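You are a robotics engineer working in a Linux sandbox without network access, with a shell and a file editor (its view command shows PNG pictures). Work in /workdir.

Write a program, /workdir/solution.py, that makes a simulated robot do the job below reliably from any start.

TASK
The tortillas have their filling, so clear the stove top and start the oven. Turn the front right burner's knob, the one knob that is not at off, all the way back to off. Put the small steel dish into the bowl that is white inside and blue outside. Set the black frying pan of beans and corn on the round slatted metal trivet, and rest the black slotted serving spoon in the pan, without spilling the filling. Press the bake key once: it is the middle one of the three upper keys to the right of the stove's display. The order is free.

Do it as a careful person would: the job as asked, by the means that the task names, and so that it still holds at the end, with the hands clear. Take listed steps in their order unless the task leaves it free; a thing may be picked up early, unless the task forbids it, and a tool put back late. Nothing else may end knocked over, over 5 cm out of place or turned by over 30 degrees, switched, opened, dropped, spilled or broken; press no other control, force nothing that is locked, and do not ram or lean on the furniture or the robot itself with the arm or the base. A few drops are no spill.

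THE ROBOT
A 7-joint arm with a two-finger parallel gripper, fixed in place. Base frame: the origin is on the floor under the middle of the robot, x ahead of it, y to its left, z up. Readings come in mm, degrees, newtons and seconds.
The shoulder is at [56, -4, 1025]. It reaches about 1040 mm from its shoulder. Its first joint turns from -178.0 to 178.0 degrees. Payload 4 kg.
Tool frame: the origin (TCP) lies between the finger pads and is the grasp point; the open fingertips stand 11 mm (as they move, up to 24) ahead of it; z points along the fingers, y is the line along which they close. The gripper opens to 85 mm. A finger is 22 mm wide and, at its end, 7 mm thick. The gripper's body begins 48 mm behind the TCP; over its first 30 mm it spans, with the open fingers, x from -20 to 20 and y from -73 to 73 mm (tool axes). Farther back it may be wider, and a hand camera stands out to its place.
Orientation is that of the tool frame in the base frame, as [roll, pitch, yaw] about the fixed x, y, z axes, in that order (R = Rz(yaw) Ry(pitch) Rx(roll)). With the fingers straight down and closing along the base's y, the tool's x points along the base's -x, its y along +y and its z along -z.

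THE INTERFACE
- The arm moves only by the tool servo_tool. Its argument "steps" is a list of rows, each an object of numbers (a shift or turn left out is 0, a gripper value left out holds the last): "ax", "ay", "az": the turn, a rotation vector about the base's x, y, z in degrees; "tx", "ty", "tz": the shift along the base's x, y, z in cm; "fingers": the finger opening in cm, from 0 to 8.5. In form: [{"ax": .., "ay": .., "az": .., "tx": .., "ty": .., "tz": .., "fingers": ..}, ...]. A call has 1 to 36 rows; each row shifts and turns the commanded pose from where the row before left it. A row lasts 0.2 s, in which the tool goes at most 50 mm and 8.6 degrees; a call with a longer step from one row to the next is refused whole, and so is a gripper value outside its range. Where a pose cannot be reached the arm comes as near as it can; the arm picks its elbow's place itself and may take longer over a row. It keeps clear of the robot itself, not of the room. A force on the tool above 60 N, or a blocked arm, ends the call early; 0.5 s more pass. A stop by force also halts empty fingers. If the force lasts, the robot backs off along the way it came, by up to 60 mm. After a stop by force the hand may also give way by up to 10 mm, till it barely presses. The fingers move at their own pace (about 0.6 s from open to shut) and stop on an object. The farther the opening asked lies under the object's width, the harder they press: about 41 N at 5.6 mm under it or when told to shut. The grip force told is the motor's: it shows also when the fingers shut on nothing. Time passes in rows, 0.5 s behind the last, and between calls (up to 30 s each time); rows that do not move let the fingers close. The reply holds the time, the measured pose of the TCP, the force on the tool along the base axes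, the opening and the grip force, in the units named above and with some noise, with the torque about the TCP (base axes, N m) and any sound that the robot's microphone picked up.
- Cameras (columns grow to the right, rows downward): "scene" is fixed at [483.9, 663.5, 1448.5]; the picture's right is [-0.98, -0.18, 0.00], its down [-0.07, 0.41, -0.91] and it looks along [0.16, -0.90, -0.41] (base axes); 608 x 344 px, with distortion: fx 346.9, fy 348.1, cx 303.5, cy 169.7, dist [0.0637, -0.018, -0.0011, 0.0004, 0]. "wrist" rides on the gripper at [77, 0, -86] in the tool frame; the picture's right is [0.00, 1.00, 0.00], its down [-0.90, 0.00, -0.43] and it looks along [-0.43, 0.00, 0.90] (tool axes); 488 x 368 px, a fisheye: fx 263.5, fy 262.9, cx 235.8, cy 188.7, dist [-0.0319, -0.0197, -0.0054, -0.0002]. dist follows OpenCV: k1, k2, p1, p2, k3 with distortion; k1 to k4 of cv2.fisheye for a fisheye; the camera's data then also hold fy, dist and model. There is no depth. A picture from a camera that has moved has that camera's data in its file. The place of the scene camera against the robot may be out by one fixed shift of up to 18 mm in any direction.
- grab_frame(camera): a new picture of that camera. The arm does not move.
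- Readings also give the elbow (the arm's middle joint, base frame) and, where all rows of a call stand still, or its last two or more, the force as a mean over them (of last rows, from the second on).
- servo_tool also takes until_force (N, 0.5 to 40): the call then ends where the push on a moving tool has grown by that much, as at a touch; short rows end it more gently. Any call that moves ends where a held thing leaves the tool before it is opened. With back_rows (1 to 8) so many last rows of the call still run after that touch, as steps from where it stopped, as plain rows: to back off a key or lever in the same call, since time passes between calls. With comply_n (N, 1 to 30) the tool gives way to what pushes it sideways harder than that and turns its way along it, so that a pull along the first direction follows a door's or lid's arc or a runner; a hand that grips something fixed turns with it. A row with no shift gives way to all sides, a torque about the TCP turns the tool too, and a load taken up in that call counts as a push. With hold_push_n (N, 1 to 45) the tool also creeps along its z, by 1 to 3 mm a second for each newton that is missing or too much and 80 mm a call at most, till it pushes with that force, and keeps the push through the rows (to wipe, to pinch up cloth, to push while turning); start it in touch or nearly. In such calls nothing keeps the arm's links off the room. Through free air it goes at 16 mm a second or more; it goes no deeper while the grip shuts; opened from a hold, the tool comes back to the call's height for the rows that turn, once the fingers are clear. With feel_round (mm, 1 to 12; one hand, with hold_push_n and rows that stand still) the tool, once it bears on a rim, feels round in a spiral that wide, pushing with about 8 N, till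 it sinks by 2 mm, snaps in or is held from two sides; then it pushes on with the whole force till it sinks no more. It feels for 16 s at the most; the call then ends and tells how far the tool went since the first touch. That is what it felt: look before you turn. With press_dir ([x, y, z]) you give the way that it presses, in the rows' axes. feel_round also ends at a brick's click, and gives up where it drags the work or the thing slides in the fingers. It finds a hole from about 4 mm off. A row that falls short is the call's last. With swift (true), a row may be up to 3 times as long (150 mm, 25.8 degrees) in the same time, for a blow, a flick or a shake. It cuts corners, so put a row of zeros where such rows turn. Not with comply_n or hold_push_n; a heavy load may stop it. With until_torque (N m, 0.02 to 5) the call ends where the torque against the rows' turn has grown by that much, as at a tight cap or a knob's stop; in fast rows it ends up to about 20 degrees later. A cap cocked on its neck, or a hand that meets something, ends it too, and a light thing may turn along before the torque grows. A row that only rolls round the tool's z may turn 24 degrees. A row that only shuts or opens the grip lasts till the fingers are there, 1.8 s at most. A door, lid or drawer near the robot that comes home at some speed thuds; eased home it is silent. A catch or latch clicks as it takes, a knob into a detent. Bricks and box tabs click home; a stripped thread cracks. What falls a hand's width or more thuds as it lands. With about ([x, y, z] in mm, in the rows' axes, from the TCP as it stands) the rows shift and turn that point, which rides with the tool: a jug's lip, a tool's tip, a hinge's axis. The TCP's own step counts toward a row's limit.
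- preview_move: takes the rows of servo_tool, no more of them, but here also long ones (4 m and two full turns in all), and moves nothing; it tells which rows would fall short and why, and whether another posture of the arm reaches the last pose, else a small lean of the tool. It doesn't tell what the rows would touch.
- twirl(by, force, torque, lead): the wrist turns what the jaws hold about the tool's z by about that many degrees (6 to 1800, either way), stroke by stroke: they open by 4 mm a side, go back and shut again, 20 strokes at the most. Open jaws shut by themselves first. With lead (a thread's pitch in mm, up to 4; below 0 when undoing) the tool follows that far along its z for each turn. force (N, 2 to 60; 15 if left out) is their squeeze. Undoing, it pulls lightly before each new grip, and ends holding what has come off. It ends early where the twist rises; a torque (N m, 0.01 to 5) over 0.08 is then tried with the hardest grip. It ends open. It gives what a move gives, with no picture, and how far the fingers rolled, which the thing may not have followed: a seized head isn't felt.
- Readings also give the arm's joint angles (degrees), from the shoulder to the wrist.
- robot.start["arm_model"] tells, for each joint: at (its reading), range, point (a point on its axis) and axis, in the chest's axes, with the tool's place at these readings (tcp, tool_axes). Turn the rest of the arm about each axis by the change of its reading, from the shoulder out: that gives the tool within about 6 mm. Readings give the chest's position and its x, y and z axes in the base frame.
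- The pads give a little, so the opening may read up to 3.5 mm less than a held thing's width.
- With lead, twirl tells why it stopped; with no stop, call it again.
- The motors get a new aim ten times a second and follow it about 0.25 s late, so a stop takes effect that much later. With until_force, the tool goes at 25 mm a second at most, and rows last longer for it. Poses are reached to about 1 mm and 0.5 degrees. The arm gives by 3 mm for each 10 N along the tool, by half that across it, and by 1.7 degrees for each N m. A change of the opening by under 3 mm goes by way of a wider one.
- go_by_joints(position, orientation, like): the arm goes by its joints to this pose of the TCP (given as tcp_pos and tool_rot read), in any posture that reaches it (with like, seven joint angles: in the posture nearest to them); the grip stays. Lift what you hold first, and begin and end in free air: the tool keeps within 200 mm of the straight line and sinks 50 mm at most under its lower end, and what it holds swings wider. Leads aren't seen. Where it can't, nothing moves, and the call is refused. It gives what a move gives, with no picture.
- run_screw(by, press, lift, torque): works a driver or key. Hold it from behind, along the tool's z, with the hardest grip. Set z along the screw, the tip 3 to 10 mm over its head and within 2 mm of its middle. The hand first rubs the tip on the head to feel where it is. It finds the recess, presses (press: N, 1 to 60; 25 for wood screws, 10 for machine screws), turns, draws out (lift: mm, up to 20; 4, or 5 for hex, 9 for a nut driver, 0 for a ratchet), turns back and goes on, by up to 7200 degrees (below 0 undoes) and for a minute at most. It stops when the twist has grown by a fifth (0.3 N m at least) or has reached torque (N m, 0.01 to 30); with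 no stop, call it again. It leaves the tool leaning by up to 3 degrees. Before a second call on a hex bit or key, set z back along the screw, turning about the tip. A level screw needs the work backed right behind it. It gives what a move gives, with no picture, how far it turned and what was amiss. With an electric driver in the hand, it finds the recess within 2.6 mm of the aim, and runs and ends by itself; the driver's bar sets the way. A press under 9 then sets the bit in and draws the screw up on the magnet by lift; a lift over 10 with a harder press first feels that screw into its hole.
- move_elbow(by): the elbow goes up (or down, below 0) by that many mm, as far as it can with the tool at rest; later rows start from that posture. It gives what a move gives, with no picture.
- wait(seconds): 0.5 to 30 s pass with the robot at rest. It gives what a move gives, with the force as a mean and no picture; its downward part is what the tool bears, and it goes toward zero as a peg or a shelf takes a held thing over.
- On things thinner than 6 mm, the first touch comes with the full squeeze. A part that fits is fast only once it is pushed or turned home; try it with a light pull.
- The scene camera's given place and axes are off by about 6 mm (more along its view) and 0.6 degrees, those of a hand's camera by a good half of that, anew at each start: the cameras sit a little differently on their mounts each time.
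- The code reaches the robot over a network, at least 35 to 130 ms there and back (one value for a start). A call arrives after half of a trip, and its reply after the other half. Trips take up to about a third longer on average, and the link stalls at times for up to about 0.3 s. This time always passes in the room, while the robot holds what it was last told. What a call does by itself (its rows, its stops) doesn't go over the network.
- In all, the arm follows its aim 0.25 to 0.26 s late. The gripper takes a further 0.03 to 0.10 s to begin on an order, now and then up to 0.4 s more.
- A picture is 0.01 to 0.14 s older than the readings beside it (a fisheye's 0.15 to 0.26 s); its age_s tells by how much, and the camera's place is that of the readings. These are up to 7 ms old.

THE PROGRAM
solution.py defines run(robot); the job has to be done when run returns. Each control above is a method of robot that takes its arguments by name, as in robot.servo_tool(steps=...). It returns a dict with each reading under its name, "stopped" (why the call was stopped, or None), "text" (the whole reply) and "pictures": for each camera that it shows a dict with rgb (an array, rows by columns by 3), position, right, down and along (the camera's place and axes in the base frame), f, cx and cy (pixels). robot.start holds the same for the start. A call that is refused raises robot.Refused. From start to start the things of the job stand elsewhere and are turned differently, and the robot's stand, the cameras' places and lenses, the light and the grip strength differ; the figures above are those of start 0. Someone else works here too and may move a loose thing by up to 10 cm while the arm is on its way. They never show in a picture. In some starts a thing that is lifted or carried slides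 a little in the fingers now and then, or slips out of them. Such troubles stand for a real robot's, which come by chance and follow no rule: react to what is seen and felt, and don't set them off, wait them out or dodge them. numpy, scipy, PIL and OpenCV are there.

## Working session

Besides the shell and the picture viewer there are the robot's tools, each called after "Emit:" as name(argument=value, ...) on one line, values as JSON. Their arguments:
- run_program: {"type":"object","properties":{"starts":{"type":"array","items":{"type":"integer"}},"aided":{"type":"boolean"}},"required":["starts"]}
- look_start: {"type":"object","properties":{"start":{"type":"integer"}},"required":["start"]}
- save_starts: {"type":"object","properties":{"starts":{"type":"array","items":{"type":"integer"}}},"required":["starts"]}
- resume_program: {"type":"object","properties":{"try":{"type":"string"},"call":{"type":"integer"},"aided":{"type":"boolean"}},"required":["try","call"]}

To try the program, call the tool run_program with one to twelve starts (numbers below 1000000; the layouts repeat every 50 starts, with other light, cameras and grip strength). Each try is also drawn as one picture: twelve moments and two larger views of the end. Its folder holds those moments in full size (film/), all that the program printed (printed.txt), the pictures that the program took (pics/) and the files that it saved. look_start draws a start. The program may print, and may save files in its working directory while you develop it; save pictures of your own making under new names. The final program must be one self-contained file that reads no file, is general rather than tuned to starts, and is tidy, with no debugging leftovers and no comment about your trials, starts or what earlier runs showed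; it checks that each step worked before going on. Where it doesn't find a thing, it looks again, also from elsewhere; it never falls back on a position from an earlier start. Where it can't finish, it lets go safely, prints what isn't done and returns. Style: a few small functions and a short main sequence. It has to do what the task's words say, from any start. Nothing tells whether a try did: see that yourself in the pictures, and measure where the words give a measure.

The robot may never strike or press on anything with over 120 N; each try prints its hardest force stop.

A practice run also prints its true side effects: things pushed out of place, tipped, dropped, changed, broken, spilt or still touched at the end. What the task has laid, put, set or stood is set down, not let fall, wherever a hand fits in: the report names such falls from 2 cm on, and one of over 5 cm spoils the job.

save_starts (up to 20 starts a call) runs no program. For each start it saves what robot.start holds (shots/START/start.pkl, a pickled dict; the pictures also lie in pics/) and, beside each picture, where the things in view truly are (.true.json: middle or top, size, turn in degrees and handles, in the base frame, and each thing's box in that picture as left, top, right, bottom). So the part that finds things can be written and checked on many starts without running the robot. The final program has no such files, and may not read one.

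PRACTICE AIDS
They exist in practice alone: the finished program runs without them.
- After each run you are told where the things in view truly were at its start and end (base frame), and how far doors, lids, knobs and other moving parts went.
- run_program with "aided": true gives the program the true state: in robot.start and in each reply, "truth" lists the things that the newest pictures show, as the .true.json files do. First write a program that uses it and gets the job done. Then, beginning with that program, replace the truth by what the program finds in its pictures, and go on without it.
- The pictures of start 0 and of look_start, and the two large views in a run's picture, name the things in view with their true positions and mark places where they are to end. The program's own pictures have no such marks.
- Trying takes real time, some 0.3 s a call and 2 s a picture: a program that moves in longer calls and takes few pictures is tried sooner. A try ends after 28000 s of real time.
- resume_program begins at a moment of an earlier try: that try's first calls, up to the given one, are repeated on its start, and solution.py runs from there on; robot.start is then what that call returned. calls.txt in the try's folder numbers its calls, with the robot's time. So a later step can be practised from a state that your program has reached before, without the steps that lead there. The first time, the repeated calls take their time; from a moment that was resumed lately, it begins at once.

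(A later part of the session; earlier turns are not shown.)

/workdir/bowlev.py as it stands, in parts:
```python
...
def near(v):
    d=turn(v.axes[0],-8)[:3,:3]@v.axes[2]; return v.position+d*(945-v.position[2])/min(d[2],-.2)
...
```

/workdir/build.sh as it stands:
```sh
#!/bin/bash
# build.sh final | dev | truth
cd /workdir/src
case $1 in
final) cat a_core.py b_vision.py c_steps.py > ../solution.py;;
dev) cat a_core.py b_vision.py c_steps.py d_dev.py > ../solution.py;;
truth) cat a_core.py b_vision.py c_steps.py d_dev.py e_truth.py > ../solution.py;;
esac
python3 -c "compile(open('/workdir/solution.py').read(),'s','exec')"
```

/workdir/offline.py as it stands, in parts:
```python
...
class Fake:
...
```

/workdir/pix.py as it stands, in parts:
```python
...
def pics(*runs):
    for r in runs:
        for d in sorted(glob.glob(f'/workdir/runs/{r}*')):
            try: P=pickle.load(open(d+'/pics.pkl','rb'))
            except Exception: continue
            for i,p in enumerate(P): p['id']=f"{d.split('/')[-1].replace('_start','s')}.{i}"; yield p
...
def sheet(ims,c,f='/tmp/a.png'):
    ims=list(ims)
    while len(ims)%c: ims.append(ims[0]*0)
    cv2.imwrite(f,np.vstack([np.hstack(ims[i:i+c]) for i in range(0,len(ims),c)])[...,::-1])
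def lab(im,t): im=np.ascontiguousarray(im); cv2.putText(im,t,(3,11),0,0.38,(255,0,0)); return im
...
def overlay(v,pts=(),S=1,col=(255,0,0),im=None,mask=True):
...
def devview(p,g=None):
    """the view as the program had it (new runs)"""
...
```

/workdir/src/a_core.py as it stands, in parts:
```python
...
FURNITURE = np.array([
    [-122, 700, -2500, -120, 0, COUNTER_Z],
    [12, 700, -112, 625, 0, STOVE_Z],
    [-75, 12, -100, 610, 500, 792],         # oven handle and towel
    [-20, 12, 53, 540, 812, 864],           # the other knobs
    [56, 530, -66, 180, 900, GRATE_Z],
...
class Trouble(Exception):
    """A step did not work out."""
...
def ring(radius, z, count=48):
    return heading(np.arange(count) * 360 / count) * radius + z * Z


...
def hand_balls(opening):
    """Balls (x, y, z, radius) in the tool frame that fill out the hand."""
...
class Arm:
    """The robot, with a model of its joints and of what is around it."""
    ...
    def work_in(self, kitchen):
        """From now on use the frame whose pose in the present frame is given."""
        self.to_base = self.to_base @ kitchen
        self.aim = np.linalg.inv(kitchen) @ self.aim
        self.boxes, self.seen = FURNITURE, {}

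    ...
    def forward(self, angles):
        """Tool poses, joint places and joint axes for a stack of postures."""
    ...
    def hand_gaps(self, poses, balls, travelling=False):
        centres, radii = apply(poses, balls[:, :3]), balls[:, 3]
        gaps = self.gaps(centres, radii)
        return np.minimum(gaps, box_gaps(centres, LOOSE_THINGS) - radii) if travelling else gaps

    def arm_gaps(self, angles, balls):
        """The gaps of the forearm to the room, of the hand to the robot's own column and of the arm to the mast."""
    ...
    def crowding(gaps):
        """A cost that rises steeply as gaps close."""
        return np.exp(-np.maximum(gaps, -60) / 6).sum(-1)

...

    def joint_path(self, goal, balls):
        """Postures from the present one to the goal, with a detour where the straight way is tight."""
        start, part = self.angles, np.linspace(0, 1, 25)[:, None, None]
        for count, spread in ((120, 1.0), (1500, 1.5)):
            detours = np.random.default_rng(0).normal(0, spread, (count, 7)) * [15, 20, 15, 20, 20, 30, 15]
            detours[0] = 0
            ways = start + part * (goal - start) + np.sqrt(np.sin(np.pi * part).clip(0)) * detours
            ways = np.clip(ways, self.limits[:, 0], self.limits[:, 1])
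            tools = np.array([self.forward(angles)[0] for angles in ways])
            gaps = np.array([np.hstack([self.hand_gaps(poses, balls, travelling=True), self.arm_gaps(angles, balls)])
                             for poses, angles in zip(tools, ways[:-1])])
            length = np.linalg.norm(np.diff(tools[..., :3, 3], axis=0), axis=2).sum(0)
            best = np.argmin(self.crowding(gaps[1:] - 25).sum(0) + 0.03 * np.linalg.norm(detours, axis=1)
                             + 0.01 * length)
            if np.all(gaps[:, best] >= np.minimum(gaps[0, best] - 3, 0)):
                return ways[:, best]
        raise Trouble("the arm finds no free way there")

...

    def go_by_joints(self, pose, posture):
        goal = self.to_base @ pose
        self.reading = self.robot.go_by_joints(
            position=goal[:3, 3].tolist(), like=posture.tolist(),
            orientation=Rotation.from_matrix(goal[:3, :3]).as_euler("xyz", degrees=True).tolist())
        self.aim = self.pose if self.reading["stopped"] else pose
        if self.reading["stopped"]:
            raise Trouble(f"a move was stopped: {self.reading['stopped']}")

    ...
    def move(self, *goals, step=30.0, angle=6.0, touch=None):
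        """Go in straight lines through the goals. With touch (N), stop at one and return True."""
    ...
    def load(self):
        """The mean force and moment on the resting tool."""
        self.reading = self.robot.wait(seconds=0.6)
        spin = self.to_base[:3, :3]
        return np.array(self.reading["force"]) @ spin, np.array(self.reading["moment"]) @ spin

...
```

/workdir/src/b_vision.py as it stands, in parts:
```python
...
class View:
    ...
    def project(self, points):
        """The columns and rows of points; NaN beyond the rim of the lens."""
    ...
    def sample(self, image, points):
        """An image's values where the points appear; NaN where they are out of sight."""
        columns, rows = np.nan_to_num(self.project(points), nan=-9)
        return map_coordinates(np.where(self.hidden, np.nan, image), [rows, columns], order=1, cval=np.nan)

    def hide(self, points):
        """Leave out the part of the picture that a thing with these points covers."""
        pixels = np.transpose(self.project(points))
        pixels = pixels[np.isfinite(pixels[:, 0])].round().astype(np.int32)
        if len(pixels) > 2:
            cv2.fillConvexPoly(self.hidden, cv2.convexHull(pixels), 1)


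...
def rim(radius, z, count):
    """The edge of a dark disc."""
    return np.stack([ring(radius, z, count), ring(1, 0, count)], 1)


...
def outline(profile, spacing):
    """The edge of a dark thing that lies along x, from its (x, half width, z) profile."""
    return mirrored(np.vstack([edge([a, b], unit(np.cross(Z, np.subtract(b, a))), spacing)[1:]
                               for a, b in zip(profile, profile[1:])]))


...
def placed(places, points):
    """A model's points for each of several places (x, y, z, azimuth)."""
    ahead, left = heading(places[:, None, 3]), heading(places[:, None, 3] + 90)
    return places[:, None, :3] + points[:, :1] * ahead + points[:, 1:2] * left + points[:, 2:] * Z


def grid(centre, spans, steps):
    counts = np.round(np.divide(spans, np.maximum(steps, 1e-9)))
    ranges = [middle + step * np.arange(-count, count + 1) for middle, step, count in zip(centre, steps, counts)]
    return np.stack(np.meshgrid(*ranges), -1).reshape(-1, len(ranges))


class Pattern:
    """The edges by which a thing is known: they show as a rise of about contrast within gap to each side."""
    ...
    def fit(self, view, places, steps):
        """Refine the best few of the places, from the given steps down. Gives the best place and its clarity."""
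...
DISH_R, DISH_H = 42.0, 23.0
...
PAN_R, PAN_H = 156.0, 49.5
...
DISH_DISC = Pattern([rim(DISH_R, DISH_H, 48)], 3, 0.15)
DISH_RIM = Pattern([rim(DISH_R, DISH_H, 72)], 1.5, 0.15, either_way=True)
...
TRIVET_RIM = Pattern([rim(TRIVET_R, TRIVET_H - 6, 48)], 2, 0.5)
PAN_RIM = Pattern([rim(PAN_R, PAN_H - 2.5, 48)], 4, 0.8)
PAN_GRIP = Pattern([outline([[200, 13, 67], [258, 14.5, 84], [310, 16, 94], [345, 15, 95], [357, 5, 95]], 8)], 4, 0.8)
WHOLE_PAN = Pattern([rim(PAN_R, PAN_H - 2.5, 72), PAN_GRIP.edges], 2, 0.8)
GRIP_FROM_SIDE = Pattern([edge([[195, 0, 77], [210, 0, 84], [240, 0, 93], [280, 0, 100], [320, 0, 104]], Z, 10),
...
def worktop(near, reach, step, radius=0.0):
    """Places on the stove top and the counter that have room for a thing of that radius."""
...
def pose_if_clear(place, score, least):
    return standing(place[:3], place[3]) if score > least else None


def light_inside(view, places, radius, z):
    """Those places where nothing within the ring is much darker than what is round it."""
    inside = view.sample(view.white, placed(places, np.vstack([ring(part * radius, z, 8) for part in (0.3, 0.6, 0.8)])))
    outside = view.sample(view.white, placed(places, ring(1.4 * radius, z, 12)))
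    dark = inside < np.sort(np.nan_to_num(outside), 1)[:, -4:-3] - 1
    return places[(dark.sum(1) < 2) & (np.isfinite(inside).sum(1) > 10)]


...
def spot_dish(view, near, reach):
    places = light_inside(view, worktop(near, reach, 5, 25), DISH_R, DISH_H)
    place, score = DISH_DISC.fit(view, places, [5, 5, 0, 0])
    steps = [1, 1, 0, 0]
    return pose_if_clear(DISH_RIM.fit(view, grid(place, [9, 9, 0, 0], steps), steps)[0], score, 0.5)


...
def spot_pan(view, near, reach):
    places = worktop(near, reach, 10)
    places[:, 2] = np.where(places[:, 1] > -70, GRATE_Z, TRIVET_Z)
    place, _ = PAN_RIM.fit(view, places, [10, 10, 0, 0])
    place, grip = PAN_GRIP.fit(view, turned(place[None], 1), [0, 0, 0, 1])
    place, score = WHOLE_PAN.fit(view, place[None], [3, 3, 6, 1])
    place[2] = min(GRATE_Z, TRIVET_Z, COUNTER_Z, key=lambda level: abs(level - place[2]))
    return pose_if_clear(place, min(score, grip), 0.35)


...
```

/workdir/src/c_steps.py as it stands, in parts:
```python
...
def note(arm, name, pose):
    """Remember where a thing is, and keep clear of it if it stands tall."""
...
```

View /workdir/v.png

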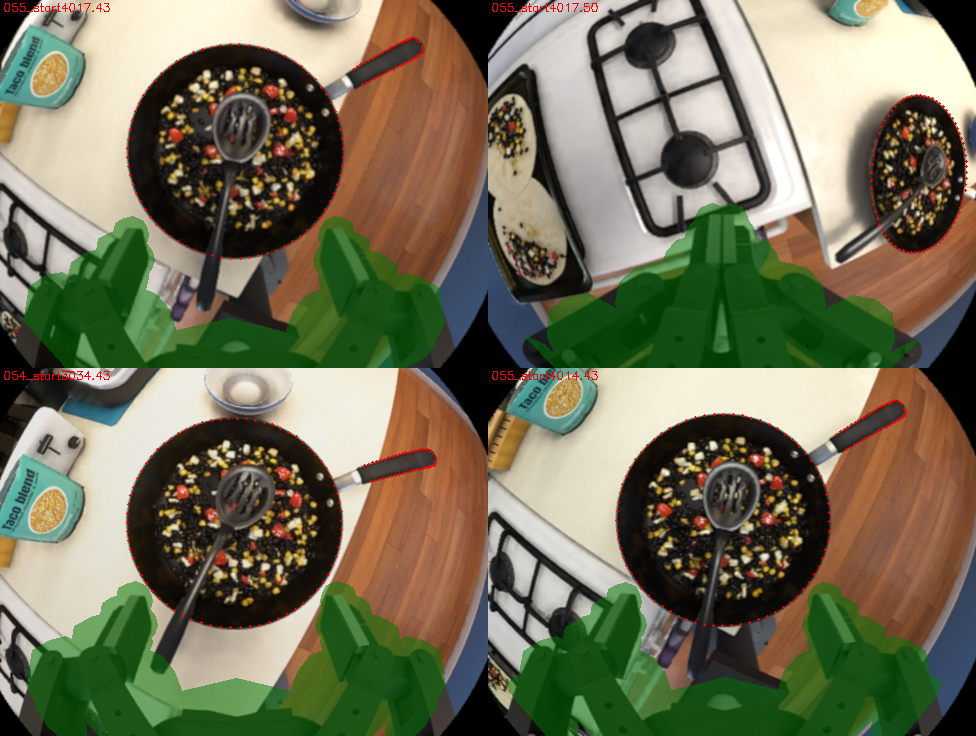

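```bash
cd /workdir; cat > legs.py <<'E'
"""legs.py RUN.. : smallest gaps along the driven go_by_joints legs"""
import sys,glob,re,pickle,numpy as np,offline
np.set_printoptions(suppress=True,precision=1,linewidth=200)
g=offline.load('a_core','b_vision','c_steps'); globals().update({k:v for k,v in g.items() if not k.startswith('__')})
out=[]
for d in sorted(sum((glob.glob(f'runs/{r}*') for r in sys.argv[1:]),[])):
    P=pickle.load(open(d+'/pics.pkl','rb')); A=Arm(offline.Fake(int(d.split('start')[1]))); A.boxes=FURNITURE; last=None
    for l in open(d+'/log.txt'):
        m=re.match(r'(\d+) (\w+) t.* w ([\d.]+) .*q \[([^\]]*)\]',l)
        if not m: continue
        n,q=int(m[1]),np.array(m[4].split(),float)
        nxt=[p for p in P if p['n']>n]
        if m[2]=='go_by' and last is not None and nxt and 'find_stove' not in l and 'survey' not in l:
            p=nxt[0]; A.to_base=p['to_base']; A.things={}; A.spoon_in_pan=None
            for k,v in p['seen'].items(): note(A,k,v)
            Q=np.linspace(last,q,21); T=A.forward(Q)[0]; b=np.vstack([hand_balls(float(m[3])),p['held']]); gp=A.hand_gaps(T,b).min(1)
            out.append((round(gp.min(),1),round(gp[0]),round(gp[-1]),d[5:],n,np.abs(q-last).max(),l.split('<',2)[-1].strip()[:70]))
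        last=q
G=np.array([o[0] for o in out]); print(len(out),'legs; under 0/5/10/15/20:',[(G<t).sum() for t in(0,5,10,15,20)])
for o in sorted(out)[:14]: print(*o)
E
OMP_NUM_THREADS=1 timeout 560 python3 legs.py 054 055 052
```

```text
3490 legs; under 0/5/10/15/20: [np.int64(6), np.int64(21), np.int64(32), np.int64(47), np.int64(76)]
-3.4 60 41 055_start4009 193 30.0 reach_round_handle:1248<carry_pan:1286<pan_onto_trivet:1319
-2.8 60 38 055_start4009 174 30.0 reach_round_handle:1248<carry_pan:1286<pan_onto_trivet:1319
-1.8 -2 60 054_start4026 143 29.0 begin:395<face:792<find:812<spoon_is_in_pan:1125<spoon_into_pan:1136
-1.6 60 41 054_start4001 167 33.0 reach_round_handle:1243<carry_pan:1271<pan_onto_trivet:1305
-0.8 60 47 054_start4026 107 28.0 begin:395<face:792<find:812<dish_into_bowl:1090
-0.4 60 60 055_start4014 216 31.0 begin:396<face:793<find:813<dish_is_in_bowl:1085<dish_into_bowl:1091
0.5 0 60 052_start3027 161 27.0 spoon_into_pan:1135
1.2 1 60 052_start3028 140 30.0 spoon_into_pan:1135
1.3 1 60 054_start3034 141 30.0 spoon_into_pan:1145
1.7 2 60 055_start4024 138 29.0 spoon_into_pan:1150
2.9 3 60 052_start3016 153 29.0 spoon_into_pan:1135
3.1 3 60 055_start134 143 30.0 spoon_into_pan:1150
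3.4 3 60 055_start4018 146 30.0 spoon_into_pan:1150
3.6 4 60 055_start4011 142 29.0 spoon_into_pan:1150
```

```bash
cd /workdir && python3 - <<'E'
def sub(f,a,b):
    s=open(f).read(); assert s.count(a)==1,(f,a,s.count(a)); open(f,'w').write(s.replace(a,b))
A='src/a_core.py'
s=open(A).read()
i,j=s.index('    def joint_path('),s.index('    def go_by_joints(')
s=s[:i]+'''    def travel_gaps(self, angles, balls):
        """The gaps of the hand and of the arm for a stack of postures in free air."""
        hand = self.hand_gaps(self.forward(angles)[0], balls, travelling=True)
        return np.hstack([hand, self.arm_gaps(angles, balls)])

    def joint_path(self, goal, balls):
        """Postures from the present one to the goal, with a detour where the straight way is tight."""
        start, arc = self.angles, np.linspace(0, np.pi, 33)[:, None, None]
        for count, spread in ((120, 1.0), (1500, 1.5)):
            detours = np.random.default_rng(0).normal(0, spread, (count, 7)) * [15, 20, 15, 20, 20, 30, 15]
            detours[0] = 0
            ways = np.clip(start + (1 - np.cos(arc)) / 2 * (goal - start) + np.sin(arc) * detours, *self.limits.T)
            gaps = np.array([self.travel_gaps(angles, balls) for angles in ways[:-1]])
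            places = [self.forward(angles)[0][:, :3, 3] for angles in ways[::2]]
            length = np.linalg.norm(np.diff(places, axis=0), axis=2).sum(0)
            best = np.argmin(self.crowding(gaps[1:] - 25).sum(0) + 0.03 * np.linalg.norm(detours, axis=1)
                             + 0.01 * length)
            if np.all(gaps[:, best] >= np.minimum(gaps[0, best] - 3, 0)):
                return ways[:, best]
        raise Trouble("the arm finds no free way there")

    def cuts_corner(self, way, balls):
        """Whether the straight leg between the ends of a way comes nearer to things than the way itself."""
        steps = np.linalg.norm(np.diff(way, axis=0, prepend=way[:1]), axis=1)
        leg = way[0] + np.outer(steps.cumsum() / (steps.sum() + 1e-9), way[-1] - way[0])
        return np.any(self.travel_gaps(leg, balls).min(1) < np.minimum(self.travel_gaps(way, balls).min(1) - 4, 25))

    # -------- moving

    def travel(self, pose, posture):
        """Go through free air to a pose, in a few straight legs, arriving in the given posture."""
        balls = np.vstack([hand_balls(self.opening), self.held])
        way = self.joint_path(posture, balls)
        poses, last = [*self.forward(way[:-1])[0], pose], 0
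        for number, angles in enumerate(way):
            behind, ahead = np.abs(angles - way[last]).max(), np.abs(angles - posture).max()
            if number == len(way) - 1 or (behind > 28 and ahead > 10) or self.cuts_corner(way[last:number + 2], balls):
                try:
                    self.go_by_joints(poses[number], angles)
                except self.robot.Refused:
                    self.move(*poses[last + 1:number + 1])
                last = number

'''+s[j:]
open(A,'w').write(s)
E
cat > travelev.py <<'E'
"""replay the travels of logged runs offline with old / new code: legs and driven gaps"""
import sys,glob,re,pickle,time,numpy as np,offline
from multiprocessing import Pool
def load(dirn):
    g={}; exec(compile('\n'.join(open(f'/workdir/{dirn}/{p}.py').read() for p in('a_core','b_vision','c_steps')),'sol','exec'),g); return g
GS=[load('src_ctx7'),load('src')]
def run(d):
    P=pickle.load(open(d+'/pics.pkl','rb')); T=[]; last=None; cur=None
    for l in open(d+'/log.txt'):
        m=re.match(r'(\d+) (\w+) t.* w ([\d.]+) .*q \[([^\]]*)\]',l)
        if not m:
            if ' PIC ' in l: cur=None
            continue
        n,q=int(m[1]),np.array(m[4].split(),float)
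        if 'travel:' in l and 'find_stove' not in l and 'survey' not in l:
            if cur is None: cur=[n,last,q,float(m[3]),l.split('travel:')[1].strip()[4:60]]; T.append(cur)
            cur[2]=q
        else: cur=None
        last=q
    out=[]
    for n,a,b,w,wh in T:
        nxt=[p for p in P if p['n']>n]
        if not nxt: continue
        p=nxt[0]; row=[]
        for g in GS:
            A=g['Arm'](offline.Fake(int(d.split('start')[1]))); A.work_in(p['to_base']); A.held=p['held']
            for k,v in p['seen'].items(): g['note'](A,k,v)
            A.reading=dict(A.reading,gripper_width=w); A.reading['joint angles']=a; legs=[a]
            A.go_by_joints=lambda pose,q: legs.append(q)
            t=time.process_time()
            try: A.travel(np.eye(4),b)
            except g['Trouble']: row.append((-99,0,0,0)); continue
            t=time.process_time()-t
            Q=np.vstack([np.linspace(x,y,21) for x,y in zip(legs,legs[1:])]); gp=A.hand_gaps(A.forward(Q)[0],np.vstack([g['hand_balls'](w),p['held']])).min(1)
            row.append((gp.min(),min(gp[0],gp[-1]),len(legs)-1,t))
        out.append((row,d[5:],n,wh))
    return out
if __name__=='__main__':
    with Pool(2) as pool: O=sum(pool.map(run,sorted(sum((glob.glob(f'runs/{r}*') for r in sys.argv[1:]),[]))),[])
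    R=np.array([o[0] for o in O])
    for k in(0,1):
        r=R[:,k]; mid=r[:,0]<r[:,1]-3
        print(len(r),'no way',(r[:,0]==-99).sum(),'mid-way gaps under 0/5/10/15/20',[int((mid&(r[:,0]<t)).sum()) for t in(0,5,10,15,20)],'legs',r[:,2].mean().round(2),r[:,2].max(),'time',r[:,3].mean().round(2))
    for i in np.argsort(np.where(R[:,1,0]<R[:,1,1]-3,R[:,1,0],99))[:8]: print(R[i].round(1).tolist(),*O[i][1:])
E
OMP_NUM_THREADS=1 timeout 570 python3 travelev.py 055 054
```

```text
(no output)
```

```bash
cd /workdir; OMP_NUM_THREADS=1 timeout 560 python3 travelev.py 055_start4009 054_start4001 054_start4026 055_start4014
```

```text
158 no way 0 mid-way gaps under 0/5/10/15/20 [5, 5, 5, 7, 7] legs 2.37 5.0 time 0.73
158 no way 0 mid-way gaps under 0/5/10/15/20 [0, 0, 0, 0, 0] legs 2.45 6.0 time 1.65
[[12.4, 35.3, 4.0, 1.0], [25.7, 35.3, 5.0, 1.4]] 054_start4026 220 begin:395<face:792<find:812<pan_is_on_trivet:1290<pan_on
[[14.8, 36.9, 4.0, 0.6], [25.7, 36.9, 5.0, 1.6]] 055_start4009 227 begin:396<face:793<find:813<pan_is_on_trivet:1304<pan_on
[[-0.9, 36.3, 2.0, 0.9], [25.9, 36.3, 3.0, 2.1]] 054_start4026 106 begin:395<face:792<find:812<dish_into_bowl:1090
[[41.3, 42.0, 5.0, 0.8], [26.5, 42.0, 5.0, 1.8]] 054_start4026 182 reach_round_handle:1243<carry_pan:1271<pan_onto_trivet:1
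[[-2.3, 41.0, 4.0, 0.5], [27.1, 41.0, 5.0, 1.3]] 054_start4001 164 reach_round_handle:1243<carry_pan:1271<pan_onto_trivet:1
[[-4.2, 37.6, 4.0, 0.8], [28.1, 37.6, 5.0, 2.0]] 055_start4009 171 reach_round_handle:1248<carry_pan:1286<pan_onto_trivet:1
[[-2.4, 41.2, 4.0, 0.8], [28.2, 41.2, 5.0, 2.0]] 055_start4009 190 reach_round_handle:1248<carry_pan:1286<pan_onto_trivet:1
[[60.0, 60.0, 3.0, 0.7], [28.7, 60.0, 2.0, 2.0]] 055_start4014 205 press_bake_key:1350
```

```bash
cd /workdir; cat > panev.py <<'E'
import sys,glob,re,pickle,numpy as np,offline,pix
from multiprocessing import Pool
g=offline.load('a_core','b_vision'); g['pose_if_clear']=lambda pl,sc,least:(*pl,sc)
def run(d):
    P=pickle.load(open(d+'/pics.pkl','rb')); out=[]; L=[]
    for l in open(d+'/log.txt'):
        w=l.split()
        if l.startswith('#S spot_pan'): L.append((int(w[3]),np.array(w[6:10],float),w[5]))
    for i,pl,ok in [L[0],L[3],L[-4],L[-1]]+[x for x in L if x[2]=='NO']:
        p=P[i]; v=pix.devview(p,g); row=[]
        for k,pts in p['things'].items():
            if not k.startswith('pan'): v.hide(pts)
        for ch in('white','light'):
            for n in('PAN_GRIP','WHOLE_PAN','PAN_RIM'): g[n].channel=ch
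            row.append(g['spot_pan'](v,pl,300))
        out.append((row,f'{d[5:]}.{i}'))
    return out
if __name__=='__main__':
    np.set_printoptions(suppress=True,precision=2,linewidth=200)
    with Pool(2) as pool: O=sum(pool.map(run,sorted(sum((glob.glob(f'runs/{r}*') for r in sys.argv[1:]),[]))),[])
    R=np.array([o[0] for o in O]); D=R[:,1]-R[:,0]
    for z in(946,933):
        m=R[:,0,2]==z; print(z,m.sum(),'scores',np.percentile(R[m,0,4],[0,10,50]),np.percentile(R[m,1,4],[0,10,50]),'diff mean',D[m].mean(0),'sd',D[m].std(0))
    for i in np.where((np.abs(D[:,:4])>[2.5,2.5,1,1]).any(1)|(R[:,1,4]<.55))[0]: print(O[i][1],R[i,0],R[i,1])
E
OMP_NUM_THREADS=1 timeout 560 python3 panev.py 055 054 052
```

```text
multiprocessing.pool.RemoteTraceback: 
"""
Traceback (most recent call last):
  File "/workdir/panev.py", line 9, in run
    for i,pl,ok in [L[0],L[3],L[-4],L[-1]]+[x for x in L if x[2]=='NO']:
                         ~^^^
IndexError: list index out of range
"""

The above exception was the direct cause of the following exception:

Traceback (most recent call last):
  File "/workdir/panev.py", line 20, in <module>
    with Pool(2) as pool: O=sum(pool.map(run,sorted(sum((glob.glob(f'runs/{r}*') for r in sys.argv[1:]),[]))),[])
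                                ~~~~~~~~^^^^^^^^^^^^^^^^^^^^^^^^^^^^^^^^^^^^^^^^^^^^^^^^^^^^^^^^^^^^^^^^^^^^^
IndexError: list index out of range
```

```bash
cd /workdir && sed -i 's/    for i,pl,ok in \[L\[0\]/    if len(L)<5: return []\n    for i,pl,ok in [L[0]/' panev.py && OMP_NUM_THREADS=1 timeout 560 python3 panev.py 055 054 052
```

```text
946 105 scores [0.69 0.74 0.79] [0.68 0.72 0.77] diff mean [-0.    0.16  0.    0.   -0.02] sd [0.15 0.17 0.   0.04 0.01]
933 38 scores [0.25 0.36 0.59] [0.3  0.74 0.79] diff mean [ 0.03  0.01  0.   -0.01  0.21] sd [0.13 0.23 0.   0.04 0.14]
055_start4017.50 [   6.74 -366.44  933.    101.72    0.25] [   7.18 -365.41  933.    101.88    0.3 ]
```

```bash
cd /workdir && grep -H "#S spot_pan" runs/04[1-9]*/log.txt runs/05*/log.txt | awk '$9=="946.0" && $5<0.62' | cut -c1-150 | head; python3 - <<'E'
def sub(f,a,b):
    s=open(f).read(); assert s.count(a)==1,(f,a,s.count(a)); open(f,'w').write(s.replace(a,b))
B='src/b_vision.py'
sub(B,"PAN_RIM = Pattern([rim(PAN_R, PAN_H - 2.5, 48)], 4, 0.8)",'PAN_RIM = Pattern([rim(PAN_R, PAN_H - 2.5, 48)], 4, 0.8, "light")')
sub(B,"PAN_GRIP = Pattern([outline([[200, 13, 67], [258, 14.5, 84], [310, 16, 94], [345, 15, 95], [357, 5, 95]], 8)], 4, 0.8)",
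 'PAN_GRIP = Pattern([outline([[200, 13, 67], [258, 14.5, 84], [310, 16, 94], [345, 15, 95], [357, 5, 95]], 8)],\n                   4, 0.8, "light")')
sub(B,"PAN_GRIP.edges], 2, 0.8)",'PAN_GRIP.edges], 2, 0.8, "light")')
sub(B,"min(score, grip), 0.35)","min(score, grip), 0.42)")
E
grep -h "#S spot_shifted" runs/05*/log.txt | awk '{print $5}' | sort -n | head -5 | tr '\n' ' '; grep -h "#S shows_spoon" runs/05*/log.txt | awk '{print $5}' | sort | uniq -c
```

```text
runs/043_start1023/log.txt:#S spot_pan pic 2 0.61 ok 179.5 65.3 946.0 -95.3 err -0.1 3.2 0.2
runs/049_start2023/log.txt:#S spot_pan pic 2 0.60 ok 186.3 68.0 946.0 -95.5 
runs/053_start3023/log.txt:#S spot_pan pic 6 0.59 ok 180.8 56.7 946.0 -95.5 err -1.9 -0.1 -0.0
runs/054_start3023/log.txt:#S spot_pan pic 3 0.61 ok 182.1 58.5 946.0 -95.4 
0.40 0.42 0.44 0.44 0.45      72 True
```

```bash
cd /workdir && ./build.sh dev && cat > t.py <<'E'
import glob,re,numpy as np
from collections import defaultdict
S=defaultdict(list)
for f in sorted(glob.glob('runs/04[0-9]*/log.txt')+glob.glob('runs/05*/log.txt')):
    if '052_start3030' in f: continue
    wh=''
    for l in open(f):
        if ' PIC ' in l: wh=l
        if l.startswith('#S spot_') and 'knob' not in l or l.startswith('#S measure_stove'):
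            w=l.split(); ctx='find' if 'find:' in wh else 'check' if 'check_' in wh else ''
            S[w[1],ctx].append((float(w[4]),w[5],f[5:-8].replace('_start','s')+'.'+w[3]))
for k,v in S.items():
    if 'trivet' in k[0] and k[1]=='' or k[0]=='spot_pan': continue
    v.sort(); print(k,len(v),' '.join(f'{a}{"" if b=="ok" else "!"}({c})' for a,b,c in v[:9]))
E
python3 t.py
```

```text
('spot_stove', '') 98 0.46(043s1030.0) 0.47(053s3030.0) 0.47(054s3030.0) 0.56(041s1002.0) 0.56(043s1026.0) 0.57(040s134.0) 0.57(041s1012.0) 0.57(041s1014.0) 0.57(052s3028.0)
('measure_stove', '') 128 0.15!(053s3016.1) 0.16!(053s3023.1) 0.16!(053s3030.1) 0.17!(053s3030.2) 0.18!(053s3023.2) 0.2!(053s3016.2) 0.47(054s3030.1) 0.49(053s3030.4) 0.51(054s3037.1)
('spot_bowl', 'find') 457 0.11!(041s1002.13) 0.13!(051s3005.59) 0.14!(051s3005.14) 0.15!(041s1019.24) 0.16!(055s4002.14) 0.17!(040s305.14) 0.17!(043s1026.14) 0.18!(041s1006.14) 0.18!(051s3005.52)
('spot_dish', 'find') 174 0.53(043s1022.17) 0.54(045s1110.17) 0.54(052s3022.17) 0.55(052s3022.18) 0.55(055s3032.18) 0.56(055s4022.18) 0.57(041s1010.17) 0.57(045s1028.18) 0.58(043s1022.18)
('spot_dish', 'check') 106 0.28!(045s1110.19) 0.28!(052s3022.19) 0.31!(055s4022.21) 0.32!(052s3022.20) 0.35!(041s1010.20) 0.35!(055s4022.20) 0.37!(043s1022.19) 0.38!(041s1019.19) 0.4!(049s2012.20)
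('spot_spoon', 'find') 172 0.78(045s1137.25) 0.78(049s2004.24) 0.79(041s1017.25) 0.79(041s1019.32) 0.79(054s3037.26) 0.8(041s1006.27) 0.8(041s1018.25) 0.8(043s1030.30) 0.8(052s3027.29)
('spot_spoon', 'check') 88 0.43!(045s1015.26) 0.52(049s2009.27) 0.6(045s1013.26) 0.69(052s3027.30) 0.7(041s1006.28) 0.7(049s2036.29) 0.7(055s4004.27) 0.71(041s1001.26) 0.71(049s2038.26)
('spot_shifted', 'check') 201 0.22!(045s1015.28) 0.4(043s1024.27) 0.4(049s2004.27) 0.4(055s4022.29) 0.41(045s1013.27) 0.42(052s3027.31) 0.43(041s1002.28) 0.43(043s1030.33) 0.44(043s1022.28)
('spot_trivet', 'find') 202 0.54(045s1137.31) 0.55(049s2033.31) 0.58(052s3027.35) 0.61(040s437.31) 0.62(054s3037.32) 0.63(045s1110.32) 0.64(040s25.31) 0.65(045s1025.31) 0.66(043s1025.31)
('spot_key', '') 84 0.73(049s2004.43) 0.73(052s3027.47) 0.74(041s1002.47) 0.76(052s1019.44) 0.76(052s3022.47) 0.76(052s3031.43) 0.76(055s4011.44) 0.77(045s1137.43) 0.78(040s25.46)
```

```bash
cd /workdir && cat > t.py <<'E'
from pix import *
globals().update({k:v for k,v in G.items() if not k.startswith('__')})
ims=[]
for r,i in (('052_start3022',17),('052_start3022',18),('052_start3022',19),('055_start4022',18),('055_start3032',18),('045_start1110',17),('045_start1110',18),('045_start1028',18)):
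    p=pickle.load(open(f'runs/{r}/pics.pkl','rb'))[i]; v=devview(p)
    l=[l for l in open(f'runs/{r}/log.txt') if l.startswith(f'#S spot_dish pic {i} ')][0].split(); pl=np.array(l[6:10],float)
    im=overlay(v,ring(42,23)+pl[:3],4); c,rr=v.project(pl[None,:3]); c,rr=int(c[0]*4),int(rr[0]*4); im=np.pad(im,((200,200),(200,200),(0,0)))
    h=200 if i<19 else 200
    ims.append(lab(cv2.resize(im[rr:rr+400,c:c+400],(320,320)),f'{r}.{i} {l[4]} {pl[:2]}'))
sheet(ims,4,'v.png')
E
python3 t.py
```

```text
(no output)
```

View /workdir/v.png

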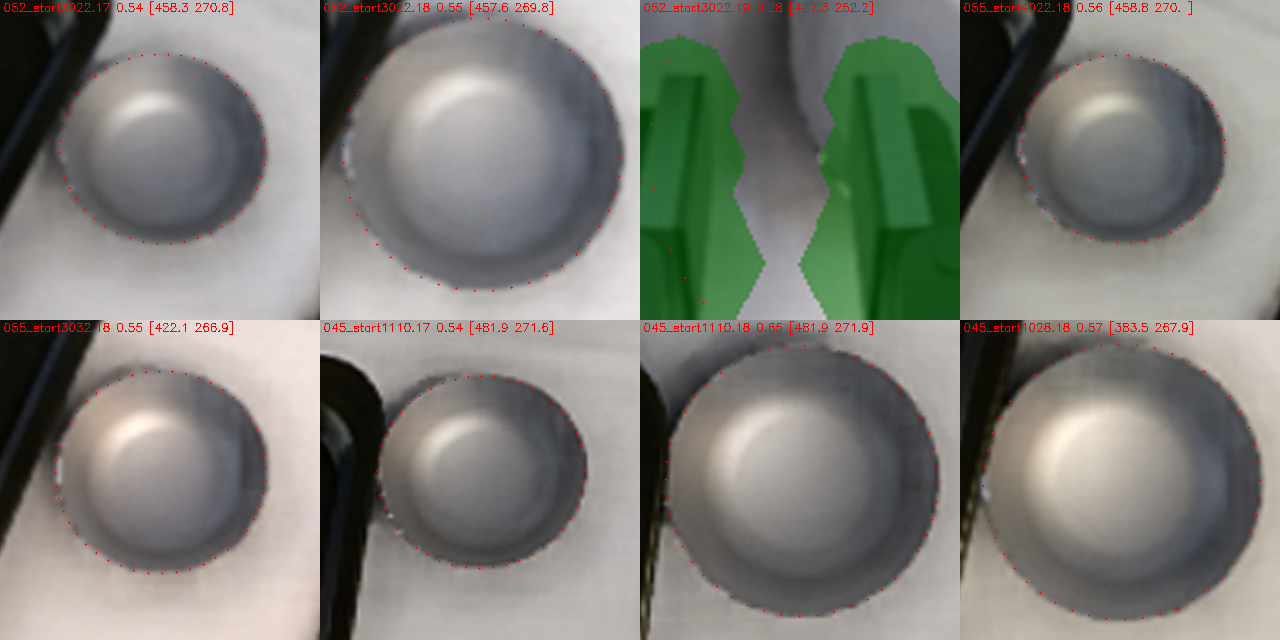

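```bash
cd /workdir && cat > dishev.py <<'E'
import sys,glob,re,pickle,numpy as np,offline,pix
from multiprocessing import Pool
g=offline.load('a_core','b_vision'); globals().update({k:v for k,v in g.items() if not k.startswith('__')})
def score(v,near,reach):
    places=light_inside(v,worktop(near,reach,5,25),DISH_R,DISH_H)
    if not len(places): return [0]*5
    place,sc=DISH_DISC.fit(v,places,[5,5,0,0]); steps=[1,1,0,0]
    pl,sr=DISH_RIM.fit(v,grid(place,[9,9,0,0],steps),steps)
    e=DISH_DISC.edges; P=pl[None]
    rise=np.tanh((v.sample(v.white,placed(P,e[:,0]+3*e[:,1]))-v.sample(v.white,placed(P,e[:,0]-3*e[:,1])))/.15)
    return [*pl[:2],sc,sr,2*np.nansum(np.maximum(rise,0))/(48+np.isfinite(rise).sum())]
def run(d):
    P=pickle.load(open(d+'/pics.pkl','rb')); out=[]
    for l in open(d+'/log.txt'):
        w=l.split()
        if not l.startswith(('#S spot_dish','#S spot_trivet','#S spot_spoon')): continue
        p=P[int(w[3])]; pl=np.array(w[6:10],float)
        if 'find:' not in p['where']: continue
        v=pix.devview(p,g)
        for k,pts in p['things'].items(): v.hide(pts)
        name=f'{d[5:]}.{w[3]}'
        if 'dish' in w[1]:
            out.append((1,score(v,pl,200),name))
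            v.hide(ring(50,23)+pl[:3])
        out.append((0,score(v,pl,280),name))
    return out
if __name__=='__main__':
    np.set_printoptions(suppress=True,precision=2,linewidth=200)
    with Pool(2) as pool: O=sum(pool.map(run,sorted(sum((glob.glob(f'runs/{r}*') for r in sys.argv[1:]),[]))),[])
    T=np.array([o[0] for o in O])>0; R=np.array([o[1] for o in O])
    for n,s in(('disc',R[:,2]),('rim',R[:,3]),('mean',R[:,2:4].mean(1)),('clipped',R[:,4])):
        print(n,'true low',np.sort(s[T])[:6],'false high',np.sort(s[~T])[::-1][:8],(~T).sum())
    for i in np.argsort(-R[:,2]*~T)[:6]: print(O[i][2],R[i])
E
OMP_NUM_THREADS=1 timeout 570 python3 dishev.py 055 054 052_start302 045
```

```text
disc true low [0.54 0.55 0.56 0.56 0.57 0.58] false high [0.64 0.63 0.62 0.61 0.6  0.6  0.6  0.58] 253
rim true low [0.81 0.83 0.84 0.87 0.87 0.87] false high [0.71 0.7  0.7  0.69 0.68 0.68 0.68 0.67] 253
mean true low [0.71 0.72 0.73 0.73 0.75 0.76] false high [0.61 0.6  0.59 0.59 0.59 0.58 0.58 0.58] 253
clipped true low [0.65 0.66 0.66 0.66 0.66 0.66] false high [0.64 0.63 0.62 0.62 0.61 0.6  0.6  0.6 ] 253
045_start1035.25 [ 142.76 -756.24    0.64    0.46    0.59]
054_start3032.27 [ 144.6  -744.73    0.63    0.48    0.62]
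055_start3032.27 [ 141.86 -747.4     0.62    0.46    0.6 ]
055_start4014.26 [ 193.89 -644.55    0.61    0.49    0.63]
052_start3028.25 [  55.91 -704.73    0.6     0.45    0.62]
054_start3023.27 [ 242.06 -694.7     0.6     0.48    0.59]
```

```bash
cd /workdir && cat > dishev2.py <<'E'
from dishev import *
def run2(d):
    try: P=pickle.load(open(d+'/pics.pkl','rb'))
    except Exception: return []
    out=[]
    for l in open(d+'/log.txt'):
        w=l.split()
        if not l.startswith('#S spot_dish'): continue
        p=P[int(w[3])]; pl=np.array(w[6:10],float)
        if 'err' not in p or 'dish' not in str(p['where'])+'dish'*('pick' in p['where']): continue
        v=pix.devview(p,g)
        for k,pts in p['things'].items(): v.hide(pts)
        chk='check' in p['where']; near=p['seen']['dish'][:3,3] if chk else pl
        s=score(v,near,120); out.append((chk,s,np.hypot(*(s[:2]-near[:2])),f'{d[5:]}.{w[3]}',' '.join(w[10:13])))
    return out
if __name__=='__main__':
    np.set_printoptions(suppress=True,precision=2,linewidth=200)
    with Pool(2) as pool: O=sum(pool.map(run2,sorted(glob.glob('runs/02[4-9]*')+glob.glob('runs/0[345]*'))),[])
    C=np.array([o[0] for o in O]); R=np.array([o[1] for o in O]); D=np.array([o[2] for o in O]); M=R[:,2:4].mean(1)
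    print('find',(~C).sum(),[(O[i][3],round(R[i,2],2),round(M[i],2),O[i][4]) for i in np.argsort(M+9*C)[:8]])
    m=C&(D<15); print('check same',m.sum(),'old ok',(R[m,2]>.5).mean(),'new ok',(M[m]>.65).mean())
    for i in np.where(C&(D>=15))[0]: print(O[i][3],R[i],round(M[i],2),round(D[i]),O[i][4])
E
OMP_NUM_THREADS=1 timeout 570 python3 dishev2.py | sed 's/np.float64//g'
```

```text
find 274 [('027_start305.25', (0.47), (0.52), 'err 13.2 7.8'), ('024_start3.19', (0.66), (0.63), 'err 0.1 1.0'), ('027_start303.17', (0.66), (0.66), 'err -1.0 -0.6'), ('052_start3022.17', (0.54), (0.71), 'err -0.5 2.3'), ('026_start22.17', (0.55), (0.72), 'err -1.0 -1.0'), ('034_start522.17', (0.55), (0.72), 'err -2.1 -0.0'), ('055_start4022.18', (0.56), (0.72), ''), ('055_start3032.18', (0.56), (0.73), '')]
check same 238 old ok 0.7478991596638656 new ok 0.14705882352941177
025_start104.20 [365.   266.56   0.17   0.29   0.25] 0.23 51 err -0.7 -0.1
025_start22.24 [378.88 251.12   0.33   0.29   0.3 ] 0.31 83 err -78.0 -26.5
026_start22.19 [420.25 271.75   0.27   0.3    0.23] 0.28 36 err -36.5 -2.3
026_start22.20 [428.19 252.12   0.33   0.33   0.36] 0.33 36 err -28.5 -21.9
027_start303.20 [165.88 203.12   0.51   0.37   0.48] 0.44 127 err -113.1 -66.1
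027_start303.26 [235.19 206.31   0.41   0.31   0.35] 0.36 72 err -42.5 -59.7
028_start310.15 [461.94 251.56   0.28   0.32   0.35] 0.3 23 err -18.1 -14.3
028_start315.22 [370.88 240.06   0.32   0.26   0.27] 0.29 37 err 23.4 -27.5
028_start315.28 [371.75 238.25   0.31   0.27   0.31] 0.29 37 err 23.3 -26.3
034_start522.19 [431.62 254.31   0.25   0.3    0.32] 0.27 33 err -30.0 -18.8
034_start522.20 [431.56 250.81   0.33   0.32   0.34] 0.32 36 err -30.1 -22.3
038_start3.13 [151.12 197.5    0.44   0.35   0.45] 0.39 141 err -112.7 -56.6
038_start3.20 [247.   222.31   0.43   0.41   0.37] 0.42 23 err -19.0 -13.6
038_start3.24 [154.69 204.38   0.4    0.34   0.37] 0.37 126 err -123.3 -30.8
039_start621.18 [399.   254.88   0.65   0.59   0.59] 0.62 65 err -1.9 4.7
041_start1000.19 [363.62 260.81   0.7    0.66   0.68] 0.68 33 err -4.2 4.8
043_start1016.19 [484.25 238.12   0.48   0.65   0.38] 0.57 41 err -4.8 0.1
043_start1016.20 [483.19 237.5    0.66   0.75   0.5 ] 0.7 40 err -5.8 -0.5
043_start1022.19 [436.75 244.62   0.37   0.29   0.33] 0.33 35 err -24.3 -29.3
043_start1026.21 [484.25 249.88   0.61   0.68   0.47] 0.64 76 err -4.7 -0.7
045_start1110.19 [445.25 271.75   0.28   0.3    0.22] 0.29 37 err -37.2 -0.7
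052_start3022.19 [427.31 252.25   0.28   0.31   0.29] 0.29 35 err -31.5 -16.3
052_start3022.20 [429.06 248.69   0.32   0.32   0.37] 0.32 35 err -29.7 -19.8
```

```bash
cd /workdir && sed -i "s/'new ok',(M\[m\]>.65).mean())/'new ok',[(t,(M[m]>t).mean().round(2)) for t in(.5,.53,.55,.58)])/; /for i in np.where(C&(D>=15))/d" dishev2.py && sed -i "s/    for i in np.argsort(-R\[:,2\]\*~T)\[:6\].*/    print('false: disc>.5',(R[~T,2]>.5).sum(),[(t,int((R[~T,2:4].mean(1)>t).sum())) for t in(.5,.53,.55,.58)])/" dishev.py && (OMP_NUM_THREADS=1 timeout 280 python3 dishev2.py | tail -1 | sed 's/np.float64//g'; OMP_NUM_THREADS=1 timeout 280 python3 dishev.py 055 054 052_start302 045 | tail -1)
```

```text
check same 238 old ok 0.7478991596638656 new ok [(0.5, (1.0)), (0.53, (0.98)), (0.55, (0.95)), (0.58, (0.84))]
false: disc>.5 68 [(0.5, 83), (0.53, 55), (0.55, 27), (0.58, 5)]
```

```bash
cd /workdir && python3 - <<'E'
def sub(f,a,b):
    s=open(f).read(); assert s.count(a)==1,(f,a,s.count(a)); open(f,'w').write(s.replace(a,b))
sub('src/b_vision.py','''    place, score = DISH_DISC.fit(view, places, [5, 5, 0, 0])
    steps = [1, 1, 0, 0]
    return pose_if_clear(DISH_RIM.fit(view, grid(place, [9, 9, 0, 0], steps), steps)[0], score, 0.5)
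''','''    place, disc = DISH_DISC.fit(view, places, [5, 5, 0, 0])
    steps = [1, 1, 0, 0]
    place, sharp = DISH_RIM.fit(view, grid(place, [9, 9, 0, 0], steps), steps)
    return pose_if_clear(place, (disc + sharp) / 2, 0.55)
''')
E
./build.sh dev; python3 - <<'E'
import sys; sys.path.insert(0,'/workdir')
import offline,pickle,pix,numpy as np
g=offline.load('a_core','b_vision','c_steps')
p=pickle.load(open('/workdir/runs/055_start4022/pics.pkl','rb'))[18]; v=pix.devview(p,g)
print(g['spot_dish'](v,[400,250],200)[:3,3])
# no candidate places at all
v.hidden[:]=1
for n in('spot_dish','spot_bowl','spot_trivet','spot_spoon','spot_pan'):
    for near in([400,250],[600,-500],[-400,300]):
        try: print(n,near,g[n](v,near,120))
        except Exception as e: print(n,near,'EXC',repr(e))
E
```

```text
[458.8 270.  912. ]
spot_dish [400, 250] None
spot_dish [600, -500] None
spot_dish [-400, 300] None
spot_bowl [400, 250] None
spot_bowl [600, -500] None
spot_bowl [-400, 300] None
spot_trivet [400, 250] None
spot_trivet [600, -500] None
spot_trivet [-400, 300] None
spot_spoon [400, 250] None
spot_spoon [600, -500] None
spot_spoon [-400, 300] None
spot_pan [400, 250] None
spot_pan [600, -500] None
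spot_pan [-400, 300] None
```

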